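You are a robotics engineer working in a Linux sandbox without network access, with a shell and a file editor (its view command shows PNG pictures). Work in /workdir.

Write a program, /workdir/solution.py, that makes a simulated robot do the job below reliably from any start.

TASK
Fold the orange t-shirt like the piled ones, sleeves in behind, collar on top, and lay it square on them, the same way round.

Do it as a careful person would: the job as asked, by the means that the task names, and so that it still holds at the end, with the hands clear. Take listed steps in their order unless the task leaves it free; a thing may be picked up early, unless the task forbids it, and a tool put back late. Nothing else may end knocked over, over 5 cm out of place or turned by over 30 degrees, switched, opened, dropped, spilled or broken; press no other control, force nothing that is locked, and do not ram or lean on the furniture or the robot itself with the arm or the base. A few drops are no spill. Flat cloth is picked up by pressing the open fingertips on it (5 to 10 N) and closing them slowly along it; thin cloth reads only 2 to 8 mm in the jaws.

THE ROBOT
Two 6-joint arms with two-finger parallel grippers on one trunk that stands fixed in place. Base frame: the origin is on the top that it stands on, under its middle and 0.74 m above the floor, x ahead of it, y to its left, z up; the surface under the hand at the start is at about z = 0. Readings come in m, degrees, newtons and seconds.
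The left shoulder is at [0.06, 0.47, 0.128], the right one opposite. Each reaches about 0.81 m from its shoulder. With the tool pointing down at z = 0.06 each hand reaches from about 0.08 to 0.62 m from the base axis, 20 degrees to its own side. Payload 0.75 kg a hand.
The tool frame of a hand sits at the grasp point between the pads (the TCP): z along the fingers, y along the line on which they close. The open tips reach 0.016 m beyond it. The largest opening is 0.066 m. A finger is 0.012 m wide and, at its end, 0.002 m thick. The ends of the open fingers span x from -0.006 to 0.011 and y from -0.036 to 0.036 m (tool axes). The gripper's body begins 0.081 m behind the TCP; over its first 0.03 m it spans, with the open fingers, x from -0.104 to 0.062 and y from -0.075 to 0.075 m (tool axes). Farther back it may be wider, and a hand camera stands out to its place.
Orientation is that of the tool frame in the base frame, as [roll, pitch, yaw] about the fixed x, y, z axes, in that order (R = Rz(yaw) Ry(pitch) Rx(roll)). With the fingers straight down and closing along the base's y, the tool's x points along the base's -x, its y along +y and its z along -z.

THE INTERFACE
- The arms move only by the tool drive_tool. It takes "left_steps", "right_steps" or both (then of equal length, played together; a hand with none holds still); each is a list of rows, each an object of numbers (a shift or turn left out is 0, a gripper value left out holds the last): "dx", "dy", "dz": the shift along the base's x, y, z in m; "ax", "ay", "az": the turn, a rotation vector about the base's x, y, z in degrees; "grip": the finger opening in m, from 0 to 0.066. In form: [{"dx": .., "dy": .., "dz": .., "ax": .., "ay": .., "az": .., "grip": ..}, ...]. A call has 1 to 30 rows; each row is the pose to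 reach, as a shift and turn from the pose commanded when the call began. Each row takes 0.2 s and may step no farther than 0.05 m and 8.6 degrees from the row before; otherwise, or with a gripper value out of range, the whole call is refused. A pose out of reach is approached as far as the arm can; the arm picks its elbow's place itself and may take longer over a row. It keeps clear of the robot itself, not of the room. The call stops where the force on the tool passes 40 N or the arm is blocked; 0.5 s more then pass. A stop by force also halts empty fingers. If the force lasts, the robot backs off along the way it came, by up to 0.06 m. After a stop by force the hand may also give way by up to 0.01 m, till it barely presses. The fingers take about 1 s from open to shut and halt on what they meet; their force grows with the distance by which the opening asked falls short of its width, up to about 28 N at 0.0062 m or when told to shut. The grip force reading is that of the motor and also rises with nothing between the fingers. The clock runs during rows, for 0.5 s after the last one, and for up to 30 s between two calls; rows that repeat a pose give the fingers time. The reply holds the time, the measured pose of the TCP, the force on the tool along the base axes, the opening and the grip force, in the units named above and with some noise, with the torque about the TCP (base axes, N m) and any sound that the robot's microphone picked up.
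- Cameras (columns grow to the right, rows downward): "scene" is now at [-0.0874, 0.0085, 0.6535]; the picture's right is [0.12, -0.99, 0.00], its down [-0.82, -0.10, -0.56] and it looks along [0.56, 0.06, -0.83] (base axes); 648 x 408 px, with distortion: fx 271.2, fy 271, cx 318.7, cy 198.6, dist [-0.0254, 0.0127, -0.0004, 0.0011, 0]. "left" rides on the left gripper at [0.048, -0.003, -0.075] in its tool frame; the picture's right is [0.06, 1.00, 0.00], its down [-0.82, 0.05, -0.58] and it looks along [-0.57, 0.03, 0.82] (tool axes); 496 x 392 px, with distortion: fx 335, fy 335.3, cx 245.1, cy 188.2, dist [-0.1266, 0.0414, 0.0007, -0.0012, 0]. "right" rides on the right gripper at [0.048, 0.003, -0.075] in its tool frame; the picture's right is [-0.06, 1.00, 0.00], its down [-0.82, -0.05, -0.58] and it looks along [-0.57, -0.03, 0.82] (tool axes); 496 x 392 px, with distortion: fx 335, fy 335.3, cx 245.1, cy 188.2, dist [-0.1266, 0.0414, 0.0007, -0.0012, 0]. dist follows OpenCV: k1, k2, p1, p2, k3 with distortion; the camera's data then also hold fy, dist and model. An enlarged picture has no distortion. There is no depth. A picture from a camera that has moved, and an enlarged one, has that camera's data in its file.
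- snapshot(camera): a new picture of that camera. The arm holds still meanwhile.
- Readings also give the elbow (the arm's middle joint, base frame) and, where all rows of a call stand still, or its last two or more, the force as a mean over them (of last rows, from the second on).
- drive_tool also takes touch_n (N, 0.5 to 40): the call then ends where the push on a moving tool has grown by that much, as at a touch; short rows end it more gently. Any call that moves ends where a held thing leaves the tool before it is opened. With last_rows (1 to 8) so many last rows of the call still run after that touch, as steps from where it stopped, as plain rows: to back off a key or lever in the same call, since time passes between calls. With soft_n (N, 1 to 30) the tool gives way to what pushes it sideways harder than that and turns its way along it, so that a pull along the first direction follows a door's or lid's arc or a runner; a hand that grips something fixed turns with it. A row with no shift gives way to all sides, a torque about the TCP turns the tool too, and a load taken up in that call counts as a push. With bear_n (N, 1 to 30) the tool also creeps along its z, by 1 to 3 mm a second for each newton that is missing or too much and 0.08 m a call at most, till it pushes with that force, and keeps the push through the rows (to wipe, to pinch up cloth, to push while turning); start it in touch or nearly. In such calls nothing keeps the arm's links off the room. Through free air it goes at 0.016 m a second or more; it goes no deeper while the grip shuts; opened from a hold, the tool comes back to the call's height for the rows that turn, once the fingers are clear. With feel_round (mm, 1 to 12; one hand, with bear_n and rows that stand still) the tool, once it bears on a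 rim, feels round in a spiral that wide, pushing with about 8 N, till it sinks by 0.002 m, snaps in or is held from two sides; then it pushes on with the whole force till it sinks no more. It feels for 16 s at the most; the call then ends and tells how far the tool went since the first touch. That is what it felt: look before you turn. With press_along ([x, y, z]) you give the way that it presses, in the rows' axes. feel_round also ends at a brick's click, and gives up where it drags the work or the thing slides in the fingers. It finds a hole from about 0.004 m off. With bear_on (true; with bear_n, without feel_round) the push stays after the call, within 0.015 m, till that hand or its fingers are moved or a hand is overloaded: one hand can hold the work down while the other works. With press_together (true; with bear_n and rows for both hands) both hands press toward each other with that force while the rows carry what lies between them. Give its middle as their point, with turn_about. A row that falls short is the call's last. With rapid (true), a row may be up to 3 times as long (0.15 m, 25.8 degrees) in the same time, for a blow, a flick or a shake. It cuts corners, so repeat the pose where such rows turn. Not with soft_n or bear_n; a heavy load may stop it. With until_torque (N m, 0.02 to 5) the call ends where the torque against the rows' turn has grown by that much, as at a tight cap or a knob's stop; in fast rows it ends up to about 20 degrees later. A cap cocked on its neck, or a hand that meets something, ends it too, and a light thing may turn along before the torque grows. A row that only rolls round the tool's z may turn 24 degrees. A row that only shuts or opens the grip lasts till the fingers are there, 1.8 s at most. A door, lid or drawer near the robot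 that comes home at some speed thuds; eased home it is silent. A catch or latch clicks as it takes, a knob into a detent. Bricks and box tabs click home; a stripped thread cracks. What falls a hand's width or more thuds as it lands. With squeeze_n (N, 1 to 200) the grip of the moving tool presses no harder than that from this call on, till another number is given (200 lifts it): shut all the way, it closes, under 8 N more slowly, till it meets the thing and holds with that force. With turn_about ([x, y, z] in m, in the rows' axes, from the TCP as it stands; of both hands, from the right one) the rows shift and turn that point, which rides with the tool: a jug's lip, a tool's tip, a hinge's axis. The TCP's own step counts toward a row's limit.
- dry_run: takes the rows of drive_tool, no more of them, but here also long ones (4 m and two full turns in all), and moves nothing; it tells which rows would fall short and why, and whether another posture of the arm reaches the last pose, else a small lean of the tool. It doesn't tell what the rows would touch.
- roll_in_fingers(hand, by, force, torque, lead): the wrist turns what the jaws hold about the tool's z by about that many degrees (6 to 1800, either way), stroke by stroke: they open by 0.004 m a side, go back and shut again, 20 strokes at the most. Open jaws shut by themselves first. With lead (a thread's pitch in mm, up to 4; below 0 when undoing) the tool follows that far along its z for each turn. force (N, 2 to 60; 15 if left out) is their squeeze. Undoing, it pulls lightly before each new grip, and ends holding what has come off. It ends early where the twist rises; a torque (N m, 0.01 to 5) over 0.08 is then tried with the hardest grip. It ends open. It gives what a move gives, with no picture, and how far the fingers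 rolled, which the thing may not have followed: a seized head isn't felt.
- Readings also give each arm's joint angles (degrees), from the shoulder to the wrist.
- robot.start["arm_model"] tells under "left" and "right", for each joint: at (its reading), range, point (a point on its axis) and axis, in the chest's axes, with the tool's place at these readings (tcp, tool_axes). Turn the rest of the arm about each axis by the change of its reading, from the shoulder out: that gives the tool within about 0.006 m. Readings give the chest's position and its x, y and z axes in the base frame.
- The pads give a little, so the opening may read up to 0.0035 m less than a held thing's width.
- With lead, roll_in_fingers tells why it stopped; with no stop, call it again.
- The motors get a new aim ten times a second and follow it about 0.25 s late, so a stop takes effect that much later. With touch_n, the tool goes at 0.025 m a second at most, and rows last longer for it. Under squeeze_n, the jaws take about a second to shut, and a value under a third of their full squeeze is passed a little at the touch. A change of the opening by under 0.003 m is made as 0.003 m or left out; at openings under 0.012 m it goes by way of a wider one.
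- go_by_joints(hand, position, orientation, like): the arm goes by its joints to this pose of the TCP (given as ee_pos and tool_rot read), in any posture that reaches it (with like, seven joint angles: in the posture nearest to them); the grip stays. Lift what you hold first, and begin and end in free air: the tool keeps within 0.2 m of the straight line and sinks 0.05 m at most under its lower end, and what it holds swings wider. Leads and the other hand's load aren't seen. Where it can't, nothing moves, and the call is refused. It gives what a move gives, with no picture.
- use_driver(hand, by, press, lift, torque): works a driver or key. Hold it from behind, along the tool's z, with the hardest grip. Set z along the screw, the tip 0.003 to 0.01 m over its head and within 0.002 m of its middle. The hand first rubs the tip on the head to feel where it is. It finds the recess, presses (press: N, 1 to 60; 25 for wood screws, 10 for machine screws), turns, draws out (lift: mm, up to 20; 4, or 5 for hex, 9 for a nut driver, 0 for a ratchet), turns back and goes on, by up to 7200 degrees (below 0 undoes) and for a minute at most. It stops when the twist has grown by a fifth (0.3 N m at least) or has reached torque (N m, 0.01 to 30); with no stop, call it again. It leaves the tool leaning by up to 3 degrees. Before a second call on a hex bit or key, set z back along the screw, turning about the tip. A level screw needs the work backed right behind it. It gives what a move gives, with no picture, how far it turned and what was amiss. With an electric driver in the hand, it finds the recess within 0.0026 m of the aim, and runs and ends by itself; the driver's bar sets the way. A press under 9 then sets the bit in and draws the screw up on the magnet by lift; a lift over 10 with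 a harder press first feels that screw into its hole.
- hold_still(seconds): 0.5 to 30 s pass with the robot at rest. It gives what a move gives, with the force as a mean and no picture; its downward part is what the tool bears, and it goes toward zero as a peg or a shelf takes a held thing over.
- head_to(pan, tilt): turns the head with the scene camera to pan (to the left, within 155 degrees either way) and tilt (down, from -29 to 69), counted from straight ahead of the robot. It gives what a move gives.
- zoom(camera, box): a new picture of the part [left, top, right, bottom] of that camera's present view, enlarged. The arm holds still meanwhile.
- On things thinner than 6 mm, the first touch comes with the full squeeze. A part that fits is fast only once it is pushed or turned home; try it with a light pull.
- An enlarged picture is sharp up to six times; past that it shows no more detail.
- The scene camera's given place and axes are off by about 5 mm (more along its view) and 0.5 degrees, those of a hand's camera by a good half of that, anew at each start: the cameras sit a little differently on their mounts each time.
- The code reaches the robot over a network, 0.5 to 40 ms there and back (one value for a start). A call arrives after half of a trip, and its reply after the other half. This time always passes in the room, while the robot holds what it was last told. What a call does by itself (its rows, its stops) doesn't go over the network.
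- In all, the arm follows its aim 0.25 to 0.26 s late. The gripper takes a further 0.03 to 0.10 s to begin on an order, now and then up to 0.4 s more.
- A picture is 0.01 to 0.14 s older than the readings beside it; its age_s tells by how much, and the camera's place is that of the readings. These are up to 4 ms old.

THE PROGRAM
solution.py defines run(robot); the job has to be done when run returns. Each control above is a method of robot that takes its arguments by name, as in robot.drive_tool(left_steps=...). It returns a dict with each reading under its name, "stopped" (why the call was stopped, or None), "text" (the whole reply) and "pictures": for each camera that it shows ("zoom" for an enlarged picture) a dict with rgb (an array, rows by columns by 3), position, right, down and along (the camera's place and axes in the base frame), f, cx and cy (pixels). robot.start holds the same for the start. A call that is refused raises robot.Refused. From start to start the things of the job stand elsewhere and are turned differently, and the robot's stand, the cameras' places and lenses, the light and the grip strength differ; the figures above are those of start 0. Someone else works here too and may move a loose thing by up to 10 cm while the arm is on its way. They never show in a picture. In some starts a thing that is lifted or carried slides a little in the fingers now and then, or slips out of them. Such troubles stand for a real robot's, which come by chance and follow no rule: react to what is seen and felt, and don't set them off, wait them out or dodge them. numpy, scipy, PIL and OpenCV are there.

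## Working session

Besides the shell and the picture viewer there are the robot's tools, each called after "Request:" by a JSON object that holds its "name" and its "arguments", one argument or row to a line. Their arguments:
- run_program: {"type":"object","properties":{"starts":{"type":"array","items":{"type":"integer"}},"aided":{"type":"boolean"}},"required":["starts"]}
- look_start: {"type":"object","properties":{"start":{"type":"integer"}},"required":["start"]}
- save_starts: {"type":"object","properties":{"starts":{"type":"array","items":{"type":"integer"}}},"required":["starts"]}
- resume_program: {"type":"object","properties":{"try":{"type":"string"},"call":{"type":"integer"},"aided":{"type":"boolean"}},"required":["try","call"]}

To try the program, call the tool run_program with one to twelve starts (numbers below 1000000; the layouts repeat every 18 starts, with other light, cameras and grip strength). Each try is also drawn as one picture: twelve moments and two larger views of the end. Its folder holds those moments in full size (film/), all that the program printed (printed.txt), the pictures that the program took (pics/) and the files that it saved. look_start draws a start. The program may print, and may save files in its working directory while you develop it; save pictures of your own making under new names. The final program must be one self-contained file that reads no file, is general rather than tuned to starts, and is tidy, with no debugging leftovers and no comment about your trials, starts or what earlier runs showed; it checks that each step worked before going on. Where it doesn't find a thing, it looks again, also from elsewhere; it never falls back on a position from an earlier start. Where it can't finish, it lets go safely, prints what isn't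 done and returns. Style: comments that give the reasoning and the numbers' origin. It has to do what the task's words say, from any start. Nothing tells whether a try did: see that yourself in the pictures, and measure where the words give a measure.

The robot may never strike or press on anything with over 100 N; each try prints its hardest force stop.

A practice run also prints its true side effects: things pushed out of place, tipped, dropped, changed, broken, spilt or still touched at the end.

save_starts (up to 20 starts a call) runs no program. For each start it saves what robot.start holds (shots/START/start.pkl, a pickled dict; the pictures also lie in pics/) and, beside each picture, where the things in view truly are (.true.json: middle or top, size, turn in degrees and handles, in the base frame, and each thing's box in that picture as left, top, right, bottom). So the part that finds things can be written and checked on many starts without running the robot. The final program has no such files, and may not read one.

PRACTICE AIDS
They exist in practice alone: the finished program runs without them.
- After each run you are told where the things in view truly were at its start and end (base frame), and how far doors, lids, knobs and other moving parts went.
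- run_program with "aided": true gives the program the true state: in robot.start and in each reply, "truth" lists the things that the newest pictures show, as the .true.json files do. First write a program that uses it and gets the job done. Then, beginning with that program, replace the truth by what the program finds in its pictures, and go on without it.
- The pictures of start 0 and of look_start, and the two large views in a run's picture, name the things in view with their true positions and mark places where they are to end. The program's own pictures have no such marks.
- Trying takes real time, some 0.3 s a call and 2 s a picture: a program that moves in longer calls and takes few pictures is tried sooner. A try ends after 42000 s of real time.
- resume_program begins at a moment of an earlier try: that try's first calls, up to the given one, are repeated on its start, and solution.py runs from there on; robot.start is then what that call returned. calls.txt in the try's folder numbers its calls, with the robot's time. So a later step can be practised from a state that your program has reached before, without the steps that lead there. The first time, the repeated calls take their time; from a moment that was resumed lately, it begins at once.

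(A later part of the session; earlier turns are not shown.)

```bash
cd /workdir; sed -n 800,1130p dev/sol.py; cat solution.py; cat dev/rig.py; cat dev/sol_common.py
```

```text
            arms.follow([lying])
            raise

    def shorten_sleeve(self):
        """Held at the cuff, the shoulder would hang in a pleat. So the sleeve is spread on bare table and taken again at half length."""
        arms, top, above = self.arms, P['pre'], P['above']

        def tips(x, z, yaw, slack=0.0):
            """With the hem's corner held higher than the cuff, the sleeve's upper edge hangs straight down."""
            return {'left': arms.pose('left', np.array([x, 0.22 * (1 - slack), z]), pointing(yaw), (1, 5)),
                    'right': arms.pose('right', np.array([max(x, 0.21), -0.285 * (1 - slack), z + above - 0.8 * slack]), pointing(-90), (1, 5))}
        self.carry([arms.shifted(HANDS, 0.05 * UP), tips(0.335, 0.32, -90, 0.17), tips(0.43, top - 0.05, -90), tips(0.54, top, -90)])
        self.picture()
        self.carry([tips(0.49, 0.33, -100), tips(0.24, 0.07, -150), tips(0.18, 0.02, -165)])
        # The upper edge now runs away from the robot, 9 degrees to the left.
        line = Frame(arms.tip('left'), 9)
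        arms.still(['left'], [{'grip': 0.035}])
        arms.follow([arms.shifted(['left'], 0.07 * UP)])
        arms.follow([{'left': arms.pose('left', at(line.world((0.12, 0)), 0.16), pointing(-171))}], grip=0.066)
        self.picture()
        plan = self.close_up('left', line.world((0.08, 0)))
        found = [(t, plan.edge(line.world((t, 0)), line.y, 0.06, 0.11)) for t in np.arange(0.04, 0.121, 0.01)]
        found = np.array([f for f in found if f[1] is not None])
        note('  sleeve', np.round(found.T, 3).tolist())
        if len(found) < 4:
            raise Failed('the sleeve does not lie spread')
        slope, offset = fit_line(*found.T)
        edge = Frame(line.world((0, offset)), line.angle + np.degrees(np.arctan(slope)))
        self.grasp({'left': Grip(edge.world((0.168 - P['s'], 0)), edge.y, pointing(edge.angle + 180))}, False)

    @staticmethod
    def shoulder(plan):
        """While the near flap is held: how far its fold lies from the collar's tip, and the depth of a kink in it; None if unseen."""
        head = [(x, plan.edge(np.array([x, 0.33]), unit(90), 0.09, 0.09)) for x in np.arange(0.1, 0.28, 0.003)]
        head = np.array([(x, 0.33 + beyond) for x, beyond in head if beyond is not None])
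        if len(head) < 15:
            return None
        tip = head[np.argmax(ndimage.uniform_filter1d(head[:, 1], 3))]
        fold = [(below, plan.edge(tip - (0.07, below), unit(180), 0.06, 0.09)) for below in np.arange(0.05, 0.201, 0.01)]
        fold = np.array([(below, 0.07 + beyond) for below, beyond in fold if beyond is not None])
        note('  shoulder', tip, np.round(fold.T, 3).tolist())
        if len(fold) < 10:
            return None
        return float(np.median(fold[:6, 1])), float(np.max(np.interp(fold[:, 0], *fold[[0, -1]].T) - fold[:, 1]))

    def first_side(self):
        """Hang the shirt by its right side, lay it out on its front and fold the held side in over its back."""
        arms, s, back = self.arms, P['s'], P['back']
        self.take_side()
        self.shorten_sleeve()

        def tips(left, right, yaw=-90, lean=0.0):
            """Hands at those (x, z); the left one's fingertips lead toward the robot by lean."""
            wish = {'left': leaned(pointing(yaw), lean, 180), 'right': pointing(-90)}
            return {h: arms.pose(h, np.array([x, y[h], z]), wish[h], (1, 5)) for h, (x, z) in zip(HANDS, (left, right))}
        # A shoulder that swings behind the hanging shirt lands twisted. Then it is hung again, tauter and with the hem's corner higher.
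        for again in range(3):
            taut, up = P['taut'] + 0.005 * again, 0.857 * s - 0.022 - P['droop'] - 0.02 * again
            y = {'left': 0.306 - 0.55 * s + taut, 'right': -0.29}
            top = min(0.63, P['top'] - up)
            self.carry([arms.shifted(HANDS, 0.05 * UP), tips((0.31, 0.2), (0.29, 0.22), -90 if again else -125), tips((0.39, 0.38 + up), (0.39, 0.38)),
                        tips((0.485, top - 0.03 + up), (0.485, top - 0.03)), tips((0.578, top + up), (0.578, top))])
            self.robot.head_to(pan=0, tilt=25)
            self.picture()
            self.robot.head_to(pan=0, tilt=50)
            # Down and back at 45 degrees lays the hanging cloth out; then the flap goes up and over.
            self.carry([tips((0.535, 0.5 + up), (0.543, 0.5)), tips((0.19, 0.23 + up / 2), (0.221, 0.203)), tips((back + 0.02, 0.17), (0.145, 0.135))])
            self.carry([tips((back, 0.13), (0.133, 0.088)), tips((back + 0.08, 0.1), (0.179, 0.054), lean=P['lean'] / 2),
                        tips((back + 0.14, 0.03), (0.193, 0.024), lean=P['lean'])])
            plan = Plan(self.picture(), 0.008)
            width = self.widths(plan, Frame((0.13, 0), 0), 0.0, P['first'], np.arange(0.0, -0.29, -0.02))
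            shoulder = self.shoulder(plan)
            note('  KINK' if not shoulder or shoulder[1] >= 0.011 else '  kink', shoulder)
            if shoulder and shoulder[1] < 0.011:
                break
        # The flap is stopped short, as it can be drawn farther but not pushed back. A fold moves by half of what the hand does.
        # The body is 0.497 wide and is to end 0.276 wide, so one fold leaves 0.386, and 0.06 beside the collar's tip.
        more = [0.07 if shoulder is None else float(np.clip(2 * (shoulder[0] - P['beside']), 0, 0.12)),
                0.02 if width is None else float(np.clip(2 * (np.polyval(width, y['right']) - P['first']), 0, 0.06))]
        note('  more', more, width)
        self.carry([tips((back + 0.14 + more[0], 0.018), (0.193 + more[1], 0.018), lean=P['lean'])], 0.12)
        self.release(HANDS)

    def smooth(self):
        """Draw out a ridge across the shirt, which shows as missing length."""
        arms = self.arms
        shape = self.shape(90, straight=0.33)
        for rounds in range(3):
            missing, frame, (x, y) = SHIRT_LENGTH - shape.length, shape.frame, shape.collar
            if missing < 0.014 + 0.004 * rounds or missing > 0.13:
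                break
            if shape.length > P['pinch'] + 0.03 * rounds:
                self.slide(frame, frame, {'left': (x + 0.04, y - 0.05), 'right': (x + 0.02, shape.foot + 0.05)}, 0.006, missing + 0.02)
            else:
                # A pleat this deep would lie under the pressing finger, so the shirt is drawn by its edges: beside the collar and at the hem.
                way = {'left': frame.y, 'right': -frame.y}
                self.grasp({'left': Grip(frame.world((x + 0.1, y - 0.02)), frame.y, pointing(frame.angle), deep=0.022),
                            'right': Grip(frame.world((x + 0.06, shape.foot)), -frame.y, pointing(frame.angle), deep=0.022)})
                pulled = {h: arms.tip(h) + at((missing / 2 + 0.008) * way[h], 0) for h in HANDS}
                self.carry([{h: arms.pose(h, pulled[h] + 0.025 * UP, pointing(frame.angle)) for h in HANDS}], 0.1)
                self.release(HANDS)
            shape = self.shape(90, straight=0.33)
        if shape.length < 0.64 or shape.area < 0.235:
            raise Failed('the shirt does not lie flat')

    def second_side(self):
        """Fold the far side in, held by the sleeve's upper edge and the hem's corner."""
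        arms, top, hem = self.arms, 'left', 'right'
        shape = self.shape(90, straight=0.33)
        if shape.width(shape.foot + 0.05) < 0.34:
            raise Failed('the far side does not lie spread')
        frame = shape.frame
        x, _, head = shape.profile(0)
        station = min(shape.collar[0] + P['far_u'], x[-1] - 0.022)
        near = np.abs(x - station + 0.01) < 0.025
        edge = np.polyfit(x[near], head[near], 1)
        out = frame.angle + np.clip(90 + np.degrees(np.arctan(edge[0])), 45, 65)
        yaws = {top: out - 90, hem: frame.angle + 90}
        self.grasp({top: Grip(frame.world((station, np.polyval(edge, station))), unit(out), pointing(yaws[top])),
                    hem: Grip(shape.edge_point(1, shape.corner(1) + 0.018), shape.outward(1), pointing(yaws[hem]), -frame.y)})
        # The width aimed at is the pile's; at the shoulder it gives way by half to keeping the collar in the middle.
        y = shape.collar[1] - 0.04
        aim = {top: (shape.collar[0] - shape.side(-1, y)) / 2 + 0.75 * P['strip'], hem: P['strip']}
        ends = frame.world([(shape.side(-1, y) + aim[top], y), (shape.side(-1, shape.foot) + aim[hem], shape.foot)])
        line = Frame(ends[0], azimuth(ends[0] - ends[1]) - 90)
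        held = {h: line.local(arms.tip(h)) for h in HANDS}
        # Folding mirrors the sleeve's slanting edge in the fold line, and its hand turns along.
        turn = {top: 2 * wrap(line.angle - out) * P['far_turn'], hem: 0.0}
        pull = {top: P['top_pull'], hem: 0.87}
        note('  flap', held, turn, aim)
        more = dict.fromkeys(HANDS, 0.0)

        def tips(across, up, part, low=0.018, higher=0.0):
            """Hands at those shares of their flap's width from the fold line and above the table, part of the way through their turn."""
            poses = {}
            for h in HANDS:
                rise = higher * (h == top)
                place = line.world((across * held[h][0] * (pull[h] if across < 0 else 1) - more[h] - 0.8 * rise, held[h][1]))
                wish = leaned(pointing(yaws[h] + part * turn[h]), P['far_lean'] * max(0.0, 2 * part - 1) * (h == top), line.angle)
                poses[h] = arms.pose(h, at(place, low + up * held[h][0] + rise), wish, (1, 1))
            return poses
        hoist = [tips(0, 0.8, 0.5, higher=P['far_high']), tips(0, 0.8, 0.5)] if P['far_high'] else []
        self.carry([tips(0.95, 0.15, 0.05), tips(0.55, 0.55, 0.25), tips(0, 0.8, 0.5), *hoist, tips(-0.35, 0.45, 0.75), tips(-0.6, 0.15, 1)])
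        # The flap is stopped short, as it can be drawn farther but not pushed back. The fold's loop spreads 0.004 when let go.
        width = self.widths(Plan(self.picture(), 0.008), line, -0.27, 0.0, np.arange(-0.06, -0.62, -0.03))
        for h, y in ((top, -0.06), (hem, -0.6)):
            excess = 0.15 * held[h][0] if width is None else np.polyval(width, y) + 0.004 - aim[h]
            more[h] = float(np.clip(2 * excess, 0, 0.6 * held[h][0]))
        note('  more', more, width)
        # The hands come down only at the end, or they would push the back along.
        self.carry([tips(-0.6, 0.12, 1), tips(-0.6, 0, 1, 0.022)], 0.12)
        self.release(HANDS)

    def line_up(self):
        """Slide the strip to the left, until both hands reach its hem."""
        goal = Frame((0.305, -0.035), -4)
        for distance, angle in ((0.02, 4), (0.045, 8), (0.06, 10)):
            shape = self.shape(90)
            if shape.width(0) > 0.33:
                raise Failed('the sides are not folded in')
            now = Frame(shape.frame.world(((shape.side(1, shape.foot) + shape.side(-1, shape.foot)) / 2, shape.foot)), shape.frame.angle)
            if now.near(goal, distance, angle):
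                return
            self.slide(now, goal, {'left': (0, shape.length - 0.12), 'right': (0, 0.05)}, 0.012, float(np.clip(SHIRT_LENGTH - shape.length, 0.005, 0.03)))

    @staticmethod
    def collar_line(plan, frame, guess, stations, reach):
        """The x in frame of the collar's tips, from the shirt's upper edge at those stations; None if too little of it shows."""
        found = [plan.edge(frame.world((guess - np.interp(abs(u), *HEAD.T), u)), frame.x, reach, reach) for u in stations]
        found = [f for f in found if f is not None]
        note('  collar line', round(guess, 3), np.round(found, 3))
        return guess + np.median(found) if len(found) >= 3 else None

    def halve(self):
        """Fold the hem up to just below the shoulders."""
        arms = self.arms
        shape = self.shape(86)
        if shape.length < 0.58:
            raise Failed('the shirt does not lie at full length')
        along, wish, grips = shape.frame.y, pointing(shape.frame.angle), {}
        for h, sign in zip(HANDS, (-1, 1)):
            y = shape.corner(sign)
            grips[h] = Grip(shape.frame.world((shape.side(sign, y + 0.04) - sign * 0.022, y)), -along, wish, shape.outward(sign), 0.022, P['hem_deep'], 9)
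        self.grasp(grips)
        frame = Frame((arms.tip('left') + arms.tip('right')) / 2, azimuth(along))
        side = {h: frame.local(arms.tip(h))[1] for h in HANDS}
        tips = lambda x, z, stiff=(1, 3): {h: arms.pose(h, at(frame.world((x, side[h])), z), wish, stiff) for h in HANDS}
        # Lifting the hem up and to the right tows the collar back into the right hand's reach.
        apex, back = P['apex'], -0.22 - frame.origin[1]
        self.carry([tips(-0.01, 0.05), tips(0.6 * back, 0.5 * apex), tips(back, apex)])
        guess = back + 0.389
        picture = self.picture()
        collar = self.collar_line(Plan(picture, 0.006), frame, guess, np.arange(-0.12, 0.121, 0.015), 0.1) or guess
        # The towed end strays sideways, so the frame is turned about the hands to point at it. Its folded sides are 0.03 thick.
        plan = Plan(picture, 0.015)
        sides = [[plan.edge(frame.world((collar - below, sign * 0.135)), sign * frame.y, 0.07, 0.07) for below in np.arange(0.055, 0.12, 0.01)]
                 for sign in (1, -1)]
        strays = [(left - right) / 2 for left, right in zip(*sides) if None not in (left, right)]
        turned = frame.angle + np.degrees(np.median(strays or [0.0]) / (collar - 0.06 - back))
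        note('  strays', np.round(strays, 3), round(turned - frame.angle, 1))
        frame = Frame(frame.world((back, 0)) - back * unit(turned), turned)
        goal = collar - P['short']
        self.carry([tips(goal - 0.33, 0.33), tips(goal - 0.16, 0.19, (1, 2)), tips(goal - 0.035, 0.06, (1, 1))])
        seen = [self.collar_line(self.close_up(h, frame.world((collar, side[h]))), frame, collar, side[h] + np.sign(side[h]) * np.arange(-0.06, 0.011, 0.01), 0.04)
                for h in HANDS]
        goal = np.mean([c for c in seen if c is not None] or [collar]) - P['short']
        self.carry([tips(goal, 0.024, (1, 1))], 0.1)
        self.release(HANDS, at(P['hem_sweep'] * along, 0.01))

    def packet(self, collar_about):
        shape = self.shape(collar_about, 0.012)
        if not 0.3 < shape.length < 0.42:
            raise Failed('the shirt is not folded to the size of the pile')
        return shape

    def aside(self):
        """Slide the packet to the left, to leave the middle to the pile."""
        goal = Frame((0.315, 0.262), 13)
        for distance, angle in ((0.02, 4), (0.04, 9), (0.05, 12)):
            frame = self.packet(95).frame
            if frame.near(goal, distance, angle):
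                return
            self.slide(frame, goal, {'left': (0.06, 0.095), 'right': (-0.06, -0.12)}, 0.018)

    def fetch(self):
        self.move_pile(in_reach_of_both, 1.5)

    def place(self):
        """Lift the packet by its folded end and lay it over onto the pile, collar first, which turns its front up."""
        arms = self.arms
        self.find_pile()
        pile = self.top_shirt
        shape = self.packet(103)
        frame, deep = shape.frame, P['deep']
        sign = {'left': 1, 'right': -1}
        # The far side shows its upper edge, 0.03 high, which makes the packet's middle seem 0.008 too far.
        middle = (shape.side(1, shape.foot + 0.04) + shape.side(-1, shape.foot + 0.04)) / 2 - 0.008
        grips = {}
        for h in HANDS:
            # The grippers' long sides face each other, so the hands lean apart. Turned a little, both do so nearer to their shoulders.
            yaw = frame.angle + 90 + sign[h] * 90 + P['askew']
            grips[h] = Grip(frame.world((middle + sign[h] * P['span'] / 2, shape.corner(sign[h]))), -frame.y,
                            leaned(pointing(yaw), 14 if h == 'left' else 24, yaw), deep=deep, tilt=P['fold_tilt'])
        self.grasp(grips)
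        start = Frame((arms.tip('left') + arms.tip('right')) / 2, frame.angle)
        span = np.linalg.norm(arms.tip('left') - arms.tip('right'))
        lean = {h: np.degrees(np.arcsin(-sign[h] * arms.rot(h).apply(UP)[:2] @ frame.x)) for h in HANDS}
        note('  lean', lean, span)
        hang = shape.length - deep

        def tips(where, y, z, tilt=0.0, part=1.0):
            """Where the reach is short the hands swing about the fold, which bends the cloth but does not wring it."""
            poses = {}
            for h in HANDS:
                inward = where.angle + 90 + sign[h] * 90
                wish = leaned(leaned(pointing(inward), lean[h] + part * P['flare'], inward), tilt, where.angle - 90)
                position, rot = arms.pose(h, at(where.world((sign[h] * (span + part * P['stretch']) / 2, y)), z), wish)
                poses[h] = position, rot * Rotation.from_euler('z', -P['askew'], degrees=True)
            return poses
        high = hang + PILE_TOP + 0.035
        self.carry([tips(start, 0.01, 0.06, 0, 0), tips(start, 0.035, 0.17, 0, 0.3), tips(start, 0.05, 0.28, 0, 0.6), tips(start, 0.05, high)])
        # The arm hides too much of the pile now for a fine measure, but not for seeing that it has been moved.
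        before = self.pile
        if not self.find_pile().near(before, 0.02, 6):
            note('  PILE MOVED')
            pile = self.top_shirt
        end = Frame(pile.world((PILE_FOOT + deep - P['over'], 0)), pile.angle + 90)
        # The collar is set down a little too far out, so that the last of the laying draws the shirt taut.
        first, last = Frame(start.world((0, 0.05)), start.angle), Frame(end.world((0, -hang - P['beyond'])), end.angle)
        self.carry([tips(first.toward(last, f), 0, high) for f in (0.25, 0.5, 0.75, 1)], 0.15)
        self.picture()
        over = lambda x, z: tips(end, -x, PILE_TOP + z, P['end_tilt'])
        self.pile_top = 0.06
        self.carry([over(hang + P['beyond'] - 0.01, hang + 0.005), over(0.83 * hang, 0.9 * hang), over(0.52 * hang, 0.63 * hang),
                    over(0.2 * hang, 0.31 * hang), over(0.035, 0.06)], 0.12)
        # From here the hands' own cameras see the pile's foot, free of the errors of the arms' readings.
        foot = {}
        for h in HANDS:
            plan = self.close_up(h, pile.world((PILE_FOOT, sign[h] * 0.11)), 0.03)
            found = [plan.edge(pile.world((PILE_FOOT, sign[h] * v)), -pile.x, 0.03, 0.035) for v in np.arange(0.07, 0.125, 0.01)]
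            foot[h] = [f for f in found if f is not None]
        note('  foot', {h: np.round(f, 3) for h, f in foot.items()})
        beyond = np.mean([np.median(f) for f in foot.values() if f] or [0.0])
        self.carry([over(-beyond, 0.018)], 0.1)
        self.top_shirt = pile
        self.picture()
        for h in HANDS:
            self.picture(h)
        self.release(HANDS, at(-P['sweep'] * pile.x, 0.006))

    def restore(self):
        """Push the pile back to where it stood: well within the 0.05 and 30 degrees allowed."""
        if self.home:
            self.move_pile(around(self.home, 0.026, 14), 1.6)

    def let_go(self):
        """Set down whatever is held and take the hands away."""
        arms = self.arms
        holding = [h for h in HANDS if 0.0008 < arms.width(h) < 0.011]
        if holding:
            arms.follow([{h: arms.pose(h, at(arms.tip(h), min(arms.tip(h)[2], 0.1)), arms.rot(h), (1, 1)) for h in holding}], speed=0.15)
        self.release(HANDS)

    def attempt(self, step):
        for left in (2, 1, 0):
            try:
                return step()
            except Again as why:
                note('AGAIN', step.__name__, why)
                if not left:
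                    raise
                self.let_go()


def run(robot):
    job = Job(robot)
    job.park()
    try:
        for step in (job.make_room, job.first_side, job.smooth, job.second_side, job.line_up, job.halve, job.aside, job.fetch, job.place):
            job.attempt(step)
    except Failed as why:
        note(f'Not done: the shirt is not folded and on the pile; {why}.')
        job.let_go()
    if hasattr(robot, 'placed'):
        robot.placed(job)
    try:
        job.attempt(job.restore)
    except Failed as why:
        note(f'Not done: the pile is not back in its place; {why}.')
        job.let_go()
import sys; sys.path.insert(0,'/workdir/dev')
import rig, sol_019 as sol, traceback, numpy as np
B=dict(far_lean=30); C=dict(far_lean=30,far_high=0.08); D=dict(far_u=0.37)
S=dict(s=0.115,droop=0.03); T=dict(s=0.09,droop=0.01,taut=0.01); W=dict(span=0.225,flare=15)
V={0:dict(**C),
   2:dict(**B,**W),
   3:dict(**D,**S),
   5:dict(**T),
   6:dict(**C,**S,**W),
   7:dict(**D,**W),
   9:dict(**B,**T),
   11:dict(**S,**W),
   12:dict(**C,**T,pre=0.56),
   13:dict(**D,pre=0.56),
   15:dict(**B,**S,pre=0.56,**W),
   16:dict(far_u=0.31,far_high=0.06,far_lean=30)}
def run(robot):
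    n=rig.start_no(); sol.note=rig.log; sol.P.update(V.get(n,{})); rig.log(V.get(n,{}))
    spy=rig.Spy2(robot)
    try: sol.run(spy)
    except Exception: rig.log(traceback.format_exc())
    spy.snapshot(camera='scene')
import sys,os,time,traceback,numpy as np
sys.path.insert(0,'/workdir/dev')
def log(*a):
    with open('log.txt','a') as f: print(*a,file=f)
def start_no(): return int(os.getcwd().split('start')[-1].split('_')[0])
class Spy:
    """logs every call"""
    def __init__(s,r): s._r=r; s.start=r.start; s.Refused=r.Refused; s.t0=time.time(); s.n=0; s.truth={}; s.piles=''
    def __getattr__(s,name):
        f=getattr(s._r,name)
        def g(**k):
            r=f(**k); s.n+=1
            for t in r.get('truth',[]): s.truth.setdefault(t['name'],t)
            if r.get('truth'): s.piles=[(t['centre'],t['yaw']+90) for t in r['truth'] if 'folded' in t['name']]
            who=[fr.name for fr in traceback.extract_stack()[-6:-1] if fr.name not in('drive','follow','still','run','<dictcomp>','<module>','picture')][-2:]
            if name=='drive_tool':
                hs=[h for h in('left','right') if h+'_steps' in k]
                log(f"{s.n:3d} {'.'.join(who):22s} t={r['t']} ({time.time()-s.t0:.0f}s)",' | '.join(f"{h[0].upper()} {np.round(np.array(r[h+'_ee_pos'])*1000).astype(int)} Fz {r[h+'_wrist_force'][2]} w {r[h+'_width']*1000:.1f}/{r[h+'_gripper_force']:.0f}" for h in hs),r['stopped'] or '')
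                extra=[l for l in r['text'].split('\n') if l and not l.startswith(('t:','left_','right_','chest','head','stopped')) and 'joints allow' not in l and 'stops so far' not in l]
                if extra: log('      >',' '.join(extra)[:260])
            elif name in('snapshot','zoom'): log(f"{s.n:3d}   [{k['camera'] if name=='snapshot' else 'zoom'}]")
            return r
        return g

class Spy2(Spy):
    """adds truth reports"""
    def snapshot(s,**k):
        r=Spy.__getattr__(s,'snapshot')(**k)
        if k['camera']=='scene':
            s.now=r.get('truth',[])
            p=sorted((t for t in s.now if 'folded' in t['name']),key=lambda t:-t['centre'][2])
            s.piles=[(t['centre'][:2],t['yaw']+90) for t in p]
        return r
    def report(s):
        for t in s.now:
            if 'folded' not in t['name']: log('   TRUE',{k:t.get(k) for k in('top_z','neck','corners','own_corners')})
    def placed(s,job):
        import sol_common as c
        c.placed(s,job,log)
import numpy as np
def placed(spy,job,log):
    import sys; sol=sys.modules[type(job).__module__]
    spy.head_to(pan=-15,tilt=50); spy.snapshot(camera='scene'); f=job.top_shirt
    log('PLACED pile',f,spy.piles)
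    for t in spy.now:
        if 'folded' not in t['name']:
            log('   top_z',t['top_z'],'neck',np.round(f.local(t['neck']),3).tolist(),'corners',np.round(f.local(t['corners']),3).tolist(),'own',np.round(f.local(t['own_corners']),3).tolist())
    if job.pile_top>0.05:
        spy.zoom(camera='scene',box=[210,100,450,320])
        arms=job.arms
        arms.follow([{'right':arms.pose('right',sol.at(f.world((-0.02,-0.2)),0.3),sol.pointing(f.angle+90),(1,1))}],speed=0.24,grip=0.066); spy.snapshot(camera='right'); job.park(['right'])
        arms.follow([{'left':arms.pose('left',sol.at(f.world((0,0.27)),0.2),sol.pointing(f.angle-90),(1,1))}],speed=0.24,grip=0.066); spy.snapshot(camera='left'); job.park(['left'])
```

```bash
cd /workdir; cat dev/laid.py; echo ------; cat dev/marg2.py; echo ------; cat dev/seen.py; echo -----; cat dev/skew.py; echo ----; cat dev/topv.py; echo ----; cat dev/mock.py; echo ---; cat dev/t2.py
```

```text
import sys,glob,re,ast
sys.path.insert(0,'/workdir/dev')
from util import *
import sol
from scipy import ndimage
from marg import pics
for no in sys.argv[1:]:
   for r in sorted(glob.glob(f'/workdir/runs/{no}_*'),key=lambda r:int(re.findall(r'start(\d+)',r)[0])):
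    L,F=pics(r); k=[i for i,l in enumerate(L) if l.startswith('PLACED')]
    rel=[i for i,l in enumerate(L) if 'place.release' in l]
    if not k or not rel: continue
    v=[float(x) for x in re.findall(r'-?\d+\.\d*',L[k[0]])[:3]]; pile=sol.Frame(v[:2],v[2])
    i=[i for i in F if i<rel[0] and 'scene' in F[i]][-1]; cam=load(F[i]); plan=sol.Plan(cam,0.06)
    e=lambda p,d,a,b:plan.edge(pile.world(p),d,a,b)
    us=np.arange(-0.15,0.151,0.004); head=np.array([e((0.15,u),pile.x,0.06,0.06) for u in us],float)+0.15
    gap=round(0.154/0.004); hd=np.nan_to_num(head,nan=0.09); peak=ndimage.maximum_filter1d(hd,5)
    sc=[peak[k]+peak[k+gap]-np.median(hd[k+8:k+gap-8]) for k in range(len(us)-gap)]; j=int(np.argmax(ndimage.uniform_filter1d(np.array(sc),5,mode='nearest')))
    xs=np.arange(0.0,0.15,0.02)
    le=np.array([e((x,0.14),pile.y,0.06,0.08) for x in xs],float)+0.14; ri=-np.array([e((x,-0.14),-pile.y,0.06,0.09) for x in xs],float)-0.14
    p=L[k[0]+1]; pn=ast.literal_eval(re.search(r'neck (\[.*?\])',p)[1]); pc=np.array(ast.literal_eval(re.search(r'corners (\[\[.*?\]\])',p)[1])); u=pc[pc[:,0]>0,1]
    f=lambda a:' '.join('  - ' if np.isnan(x) else f'{x*1000:4.0f}' for x in a)
    print(no,re.findall(r'start(.*)',r)[0].ljust(2),f'collar {(us[j]+0.077)*1000:4.0f} tips {(peak[j]+peak[j+gap])*500:4.0f} true neck {pn[1]*1000:4.0f} x {pn[0]*1000:.0f} | L',f(le),f'true {u.max()*1000:.0f} | R',f(ri),f'true {u.min()*1000:.0f}')
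------
import sys,glob,re,ast
sys.path.insert(0,'/workdir/dev')
from util import *
import sol
from marg import toolrot,pics
ims=[]
for no in sys.argv[1:]:
   for r in sorted(glob.glob(f'/workdir/runs/{no}_*'),key=lambda r:int(re.findall(r'start(\d+)',r)[0])):
    L,F=pics(r); g=[i for i,l in enumerate(L) if 'place.grasp' in l]
    if not g: continue
    g=g[-1]; sh=[i for i,l in enumerate(L[:g]) if l.startswith('Shape')][-1]
    m=re.search(r'Frame\(\[\s*(\S+)\s+(\S+)\s*\], (\S+)\)',L[sh]); fr=sol.Frame((float(m[1]),float(m[2])),float(m[3]))
    t=ast.literal_eval(L[sh+1].split('TRUE')[1].strip()); c=fr.local(np.array(t['corners'])); foot=c[c[:,1]<0]
    txt=f"{no} {re.findall(r'start(.*)',r)[0]:3s}"; h,s='left',1
    seq=[F[i] for i in F if sh<i<=g+2 and h in F[i]][-3:]
    c0=load(r+f'/pics/000_{h}.png'); ro,po=toolrot(c0,h); mt=sol.mount_error(c0,po,ro,0.066)
    cams=[load(f) for f in seq]
    for cam in cams: cam['tool']=toolrot(cam,h); cam['position']=cam['position']+cam['tool'][0].apply(mt)
    rot,pos=cams[2]['tool']; fin=pos+rot.apply(sol.CORNER)
    for cam in cams[:2]:
        pl=sol.Plan(cam,0.006,fin[:2]-0.14,fin[:2]+0.14,0.001)
        uv=sol.project(cam,np.dstack([pl.xy,np.full(pl.seen.shape,0.006)])); sm=cv2.GaussianBlur(cam['rgb'].astype(np.float32),(0,0),0.8)
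        rgb=cv2.remap(sm,uv[...,0],uv[...,1],cv2.INTER_LINEAR); v=rgb.max(-1)/np.percentile(sm.max(-1),90); idx=np.log(rgb+8)@[1,-1.5,0.5]
        e0=[pl.edge(fin[:2]+d*fr.y,s*fr.x,0.04,0.09) for d in (0.01,0.02,0.03)]
        vis=np.zeros(v.shape+(3,),np.uint8); vis[...,2]=np.where(idx>0.12,255,0); vis[...,1]=np.where(v>0.42,200,np.where(v>0.3,120,np.where(v>0.2,60,0))); vis[...,0]=np.where(v>0.01,0,255)
        pl.seen=v>0.2; pl.cloth=pl.seen&(idx>0.12)
        e1=[pl.edge(fin[:2]+d*fr.y,s*fr.x,0.04,0.09) for d in (0.01,0.02,0.03)]
        txt+=' | '+' '.join('  - ' if x is None else f'{x*1000:4.0f}' for x in e0)+' :'+' '.join('  - ' if x is None else f'{x*1000:4.0f}' for x in e1)
        ims.append(vis[::-1,::-1][50:190,70:210])
    print(txt,f'true {(foot[:,0].max()-fr.local(fin)[0])*1000:.0f}')
cv2.imwrite('/workdir/view/t.png',np.vstack([np.hstack(ims[i:i+12]) for i in range(0,len(ims)-11,12)]))
------
import sys,glob,re,numpy as np
arch={'017':{0:2,1:0,2:0,4:1,6:2,8:1,10:-1,12:0,14:0,17:0,33:3,45:1},'019':{0:2,2:1,3:0,5:0,6:3,7:2,9:0,11:0,12:0,13:0,15:0,16:2}}
for no in sys.argv[1:]:
  for r in sorted(glob.glob(f'/workdir/runs/{no}_*'),key=lambda r:int(re.findall(r'start(\d+)',r)[0])):
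    n=int(re.findall(r'start(\d+)',r)[0]); T=open(r+'/log.txt').read()
    c=re.findall(r'collar line (\S+) \[([^\]]*)\]',T)[-2:]; v=[np.median(np.array(x[1].split(),float)) if x[1].strip() else np.nan for x in c]
    seg=T[:T.index('halve.grasp')]; tl=re.findall(r'aim (\w+) near \S+ tilt (\S+)',seg)[-2:]
    print(no,n,'arch',arch.get(no,{}).get(n),'seen L %.0f R %.0f diff %.0f'%(v[0]*1000,v[1]*1000,(v[1]-v[0])*1000),'stray',re.findall(r'strays.*\] (\S+)',T)[-1],tl)
-----
import sys,glob,re,ast,numpy as np
sys.path.insert(0,'/workdir/dev')
import sol
for no in sys.argv[1:]:
  for r in sorted(glob.glob(f'/workdir/runs/{no}_*'),key=lambda r:int(re.findall(r'start(\d+)',r)[0])):
    L=open(r+'/log.txt').read().split('\n'); g=[i for i,l in enumerate(L) if 'halve.grasp' in l]
    if not g: continue
    g=g[-1]; sh=[i for i,l in enumerate(L[:g]) if l.startswith('Shape')][-1]
    m=re.search(r'Frame\(\[\s*(\S+)\s+(\S+)\s*\], (\S+)\)',L[sh]); fr=sol.Frame((float(m[1]),float(m[2])),float(m[3]))
    P=lambda l:np.array([fr.local(np.array(x.split(),float)/1000) for x in re.findall(r'[LR] \[([^\]]*)\]',l)])*1000
    p=P(L[g]); st=[l for l in L[g:] if 'strays' in l]
    c=[P(l) for l in L[g:] if 'halve.carry' in l]
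    txt=f"{no} {re.findall(r'start(.*)',r)[0]:3s} skew {p[1,1]-p[0,1]:4.0f} span {p[1,0]-p[0,0]:4.0f} then skew/span {[(int(q[1,1]-q[0,1]),int(q[1,0]-q[0,0])) for q in c]} stray {st[0].split()[-1] if st else ''}"
    if 'TRUE' in L[sh+1]:
        t=ast.literal_eval(L[sh+1].split('TRUE')[1].strip()); k=fr.local(np.array(t['corners']))*1000; k=k[k[:,1]<0]; k=k[np.argsort(k[:,0])]
        o=fr.local(np.array(t['own_corners']))*1000; o=o[o[:,1]<-200]; 
        txt+=f' true hem {np.round(k).astype(int).tolist()} hands {np.round(p).astype(int).tolist()} own {np.round(o).astype(int).tolist()}'
    print(txt)
----
import sys,glob,re,ast
sys.path.insert(0,'/workdir/dev')
from util import *
import sol
# topv.py runno cam z [starts] : the placed shirt from that hand's last picture, redrawn in the pile's frame (collar up)
no,h,z=sys.argv[1],sys.argv[2],float(sys.argv[3]); ims=[]
for r in sorted(glob.glob(f'/workdir/runs/{no}_*'),key=lambda r:int(re.findall(r'start(\d+)',r)[0])):
    n=re.findall(r'start(\d+)',r)[0]
    if len(sys.argv)>4 and n not in sys.argv[4].split(','): continue
    L=open(r+'/log.txt').read().split('\n'); m=[l for l in L if l.startswith('PLACED')]
    fs=sorted(glob.glob(r+'/pics/*.png')); k=[i for i,f in enumerate(fs) if 'zoom' in f]
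    if not m or not k: continue
    v=[float(x) for x in re.findall(r'-?\d+\.\d*',m[0])[:3]]; pile=sol.Frame(v[:2],v[2])
    cam=load([f for f in fs[k[-1]:] if h in f.split('/')[-1]][0]); res=0.00095
    X,Y=np.meshgrid(np.arange(0.23,-0.24,-res),np.arange(0.2,-0.22,-res),indexing='ij')
    uv=np.nan_to_num(project(cam,np.dstack([pile.world(np.stack([X,Y],-1)),np.full_like(X,z)])),nan=-10).astype(np.float32)
    im=cv2.remap(cam['rgb'],uv[...,0],uv[...,1],cv2.INTER_CUBIC)[:,:,::-1].copy()
    for y in(-0.14,0,0.14): im[::5,int((0.2-y)/res)]=(255,0,0)
    for x in(-0.184,0.176): im[int((0.23-x)/res),::5]=(255,0,0)
    cv2.putText(im,n,(5,20),0,0.7,(255,0,0),2); ims.append(im)
while len(ims)%4: ims.append(np.zeros_like(ims[0]))
cv2.imwrite('/workdir/view/t.png',np.vstack([np.hstack(ims[i:i+4]) for i in range(0,len(ims),4)]))
----
import sys,pickle,numpy as np,cv2
sys.path.insert(0,'/workdir/dev')
from scipy.spatial.transform import Rotation as Rot
def ik(sh,p,R):
    w=p-R.apply([0,0,0.2])-sh; az=np.arctan2(w[1],w[0]); r=np.hypot(w[0],w[1]); d=np.linalg.norm(w); a,b=0.306,0.30
    if d>a+b-0.005: return 'far %.3f'%d
    el=np.degrees(np.pi-np.arccos((a*a+b*b-d*d)/(2*a*b))); up=np.arctan2(w[2],r)+np.arccos((a*a+d*d-b*b)/(2*a*d))
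    j2=90-np.degrees(up)-10   # from vertical, approx offset
    fa=up-np.radians(el); f=np.array([np.cos(az)*np.cos(fa),np.sin(az)*np.cos(fa),np.sin(fa)]); z=R.apply([0,0,1])
    j6=np.degrees(np.arccos(np.clip(f@z,-1,1)))
    side=np.array([-np.sin(az),np.cos(az),0]); n=np.cross(f,z); n/=np.linalg.norm(n)+1e-9
    j5=np.degrees(np.arctan2(np.cross(side,n)@f,side@n)); y=R.apply([0,1,0]); j7=np.degrees(np.arctan2(np.cross(n,y)@z,n@y))
    out=[]
    if j6>120: out.append('pitch %.0f'%j6)
    if j6<15: out.append('wrist straight %.0f'%j6)
    if abs(j7)>160: out.append('roll %.0f'%j7)
    if abs(j5)>120: out.append('j5 %.0f'%j5)
    if j2<-70 or el>165: out.append('j2 %.0f el %.0f'%(j2,el))
    return ' '.join(out)
BALLS=np.array([(-0.09,0,-0.112,0.03),(-0.05,0,-0.13,0.018),(0.05,0,-0.078,0.014)]+[(x,y,-0.093,0.018) for x in(-0.02,0.02) for y in(-0.06,-0.03,0,0.03,0.06)]+[(0,0,z,0.032) for z in(-0.13,-0.165,-0.2)]+[(0,0,-0.04,0.022)])
def balls(sh,p,R):
    w=p-R.apply([0,0,0.2])-sh; az=np.arctan2(w[1],w[0]); r=np.hypot(w[0],w[1]); d=min(np.linalg.norm(w),0.6); a,b=0.306,0.30
    up=np.arctan2(w[2],r)+np.arccos((a*a+d*d-b*b)/(2*a*d)); el=a*np.array([np.cos(az)*np.cos(up),np.sin(az)*np.cos(up),np.sin(up)])
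    arm=[(*(sh+el+(w-el)*f),0.035) for f in np.linspace(0,1,8)]
    return np.vstack([np.c_[p+R.apply(BALLS[:,:3]),BALLS[:,3]],arm])
class Mock:
    class Refused(Exception): pass
    def __init__(s,n=8):
        s.start=pickle.load(open(f'/workdir/shots/{n}/start.pkl','rb')); s.t=0; s.polys=[]
        s.p={h:np.array(s.start[h+'_ee_pos']) for h in('left','right')}; s.R={h:Rot.from_euler('xyz',s.start[h+'_tool_rot'],degrees=True) for h in s.p}
        s.w=dict.fromkeys(s.p,0.066); s.f=dict.fromkeys(s.p,0); s.head=(0,50)
    def reply(s):
        r=dict(stopped=None,text='',t=round(s.t,1))
        for h in s.p: r.update({h+'_ee_pos':s.p[h].copy(),h+'_tool_rot':s.R[h].as_euler('xyz',degrees=True),h+'_width':s.w[h],h+'_gripper_force':28,h+'_wrist_force':[0,0,s.f[h]]})
        return r
    def head_to(s,pan,tilt): s.head=(pan,tilt); s.t+=1; return s.reply()
    def zoom(s,**k): return s.reply()
    def hold_still(s,seconds): s.t+=seconds; return s.reply()
    def drive_tool(s,**k):
        import traceback
        who='.'.join([f.name for f in traceback.extract_stack()[-6:-1] if f.name not in('drive','follow','still','<module>')][-2:])
        SH={h:np.array([0.06,0.47 if h=='left' else -0.47,0.128]) for h in s.p}
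        base={h:(s.p[h],s.R[h]) for h in s.p}; hs=[h for h in s.p if k.get(h+'_steps')]; n=len(k[hs[0]+'_steps']); assert n<=30
        bad={h:[] for h in s.p}; gap=(9,); pole=(9,); low=(9,); own=(9,)
        for i in range(n):
            for h in hs:
                r=k[h+'_steps'][i]; p0,R0=base[h]
                p=p0+[r.get(a,0) for a in('dx','dy','dz')]; R=Rot.from_rotvec([r.get(a,0) for a in('ax','ay','az')],degrees=True)*R0
                assert np.linalg.norm(p-s.p[h])<=0.05 and np.degrees((R*s.R[h].inv()).magnitude())<=8.6
                s.p[h],s.R[h]=p,R
                if 'grip' in r: assert 0<=r['grip']<=0.066; s.w[h]=max(r['grip'],0.0025)
                e=ik(SH[h],p,R)
                if e: bad[h].append(f'{p.round(2)} {e}')
                s.f[h]=k.get('bear_n',0)
            B={h:balls(SH[h],s.p[h],s.R[h]) for h in s.p}; L,R_=B['left'],B['right']
            d=np.linalg.norm(L[:,None,:3]-R_[None,:,:3],axis=-1)-L[:,None,3]-R_[None,:,3]
            gap=min(gap,(round(d.min(),3),np.unravel_index(d.argmin(),d.shape),tuple(s.p['left'].round(2)),tuple(s.p['right'].round(2))))
            for h in hs:
                d=np.hypot(B[h][:,0],B[h][:,1])-B[h][:,3]-np.where(B[h][:,2]<0.12,0.055,0.03); pole=min(pole,(round(d.min(),3),h,int(d.argmin()),tuple(s.p[h].round(2))))
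                d=np.linalg.norm(B[h][:16,:3]-np.c_[np.tile(SH[h][:2],(16,1)),np.clip(B[h][:16,2],0,0.2)],axis=1)-B[h][:16,3]-0.06; own=min(own,(round(d.min(),3),h,int(d.argmin()),tuple(s.p[h].round(2))))
                d=B[h][:13,2]-B[h][:13,3]; low=min(low,(round(d.min(),3),h,int(d.argmin()),tuple(s.p[h].round(2))))
        f=lambda t:str(t).replace('np.float64','').replace('np.int64','')
        for h in hs:
            if bad[h]: print('   !!',who,h,len(bad[h]),bad[h][0],'...',bad[h][-1])
        if gap[0]<0.035: print('   !! gap',who,f(gap))
        if pole[0]<0.03: print('   !! pole',who,f(pole))
        if own[0]<0.03: print('   !! own base',who,f(own))
        if low[0]<0.03: print('   !! low',who,f(low))
        s.t+=0.5+0.2*n; return s.reply()
    def snapshot(s,camera):
        c=dict(s.start['pictures'][camera])
        if camera=='scene':
            R=Rot.from_euler('ZY',s.head,degrees=True); c.update(along=R.apply([1,0,0]),right=R.apply([0,-1,0]),down=R.apply([0,0,-1]))
        else:
            R=s.R[camera]; c.update(position=s.p[camera]+R.apply([0.048,0,-0.075]),right=R.apply([0,1,0]),down=R.apply([-0.819,0,-0.574]),along=R.apply([-0.574,0,0.819]))
        c.pop('dist'); H,W=c['rgb'].shape[:2]; u,v=np.meshgrid(np.arange(W),np.arange(H))
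        d=c['along']+((u-c['cx'])/c['f'])[...,None]*c['right']+((v-c['cy'])/c['fy'])[...,None]*c['down']
        im=np.full((H,W,3),200,np.uint8)
        for poly,z in s.polys+getattr(s,'pile',[]):
            m=np.zeros((2400,2400),np.uint8); cv2.fillPoly(m,[((np.array(poly)+1.2)*1000).astype(np.int32)],1)
            t=(z-c['position'][2])/np.minimum(d[...,2],-1e-3); q=np.clip(((c['position']+t[...,None]*d)[...,:2]+1.2)*1000,0,2399).astype(int)
            im[m[q[...,1],q[...,0]]>0]=(200,100,52)
        c['rgb']=im; r=s.reply(); r['pictures']={camera:c}; return r
def strip(w0,w1,L):
    "x across, y to the collar (0 at the tips)"
    return np.array([(-w0,-L),(w1,-L),(w1,-0.036),(0.093,-0.017),(0.077,0),(0.04,-0.022),(-0.04,-0.022),(-0.077,0),(-0.093,-0.017),(-w0,-0.036)])
---
import sys; sys.path.insert(0,'/workdir/dev')
import mock,sol,rig; from sol import *
rig.log=print
half=np.array([(-0.143,-0.63),(0.2485,-0.63),(0.2485,-0.25),(0.31,-0.25),(0.373,-0.11),(0.214,0),(0.093,0.043),(0.077,0.06),(0.04,0.038),(-0.04,0.038),(-0.077,0.06),(-0.093,0.043),(-0.143,0.025)])
sleeve=np.array([(-0.1,0),(-0.2,-0.08),(-0.17,-0.22),(-0.1,-0.25)])
for v,pile in [(dict(),Frame((0.47,-0.68),-19)),(dict(far_lean=30,far_high=0.08,pinch=0.7),Frame((0.39,-0.645),19)),(dict(span=0.225,flare=15,far_u=0.37,far_high=0),Frame((0.44,-0.41),0))]:
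    P.update(v); print('=====',v)
    m=mock.Mock(); job=Job(rig.Spy(m) if len(sys.argv)>1 else m); m.pile=[(pile.world(PILED),0.039)]
    m.polys=[(Frame((0.44,-0.22 if pile.origin[1]<-0.5 else -0.02),5).world(LOOSE),0.006)]
    old,olds=job.slide,job.shove
    def slide(now,goal,*a,**k):
        old(now,goal,*a,**k); m.polys=[(goal.world(now.local(q)),z) for q,z in m.polys]
        if len(a)>2 and now is goal: m.polys=[(f.world(half),0.006),(f.world(sleeve),0.006)]
    def shove(*a):
        goal=olds(*a); m.pile=[(goal.world(PILED),m.pile[0][1]),(goal.world(PILED),0.005),(goal.world(PILED),0.02)]; return goal
    job.slide,job.shove=slide,shove
    oldr=job.release
    def release(*a):
        oldr(*a)
        if sys._getframe(1).f_code.co_name=='smooth': m.polys=[(f.world(half),0.006),(f.world(sleeve),0.006)]
    job.release=release
    olde=job.shorten_sleeve
    def shorten():
        m.polys=[(np.array([(0.17,0.23),(0.5,0.29),(0.5,0.0),(0.2,0.05)]),0.006)]; olde()
        g=Frame((0.27,0.3),0); m.polys=[(g.world(half*[1,1]-[0.01,0]),0.006)]
    job.shorten_sleeve=shorten
    job.park(); job.make_room(); job.first_side(); print('-- second')
    f=Frame((0.308,0.26),0); m.polys=[(f.world(half*[1,0.96]),0.006),(f.world(sleeve),0.006)]; job.smooth(); m.polys.pop(); job.second_side(); print('-- halve')
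    m.polys=[(Frame((0.308,0.35),0).world(mock.strip(0.143,0.143,0.69)),0.006)]; job.line_up(); job.halve()
    m.polys=[(Frame((0.32,0.17),-4).world(mock.strip(0.14,0.14,0.35)),0.006)]
    for n in ('aside','fetch','place','restore'):
        print('--',n); getattr(job,n)()
        if n=='place': m.polys=[]; m.pile[0]=(m.pile[0][0],0.06)
    print('t',m.t)
```

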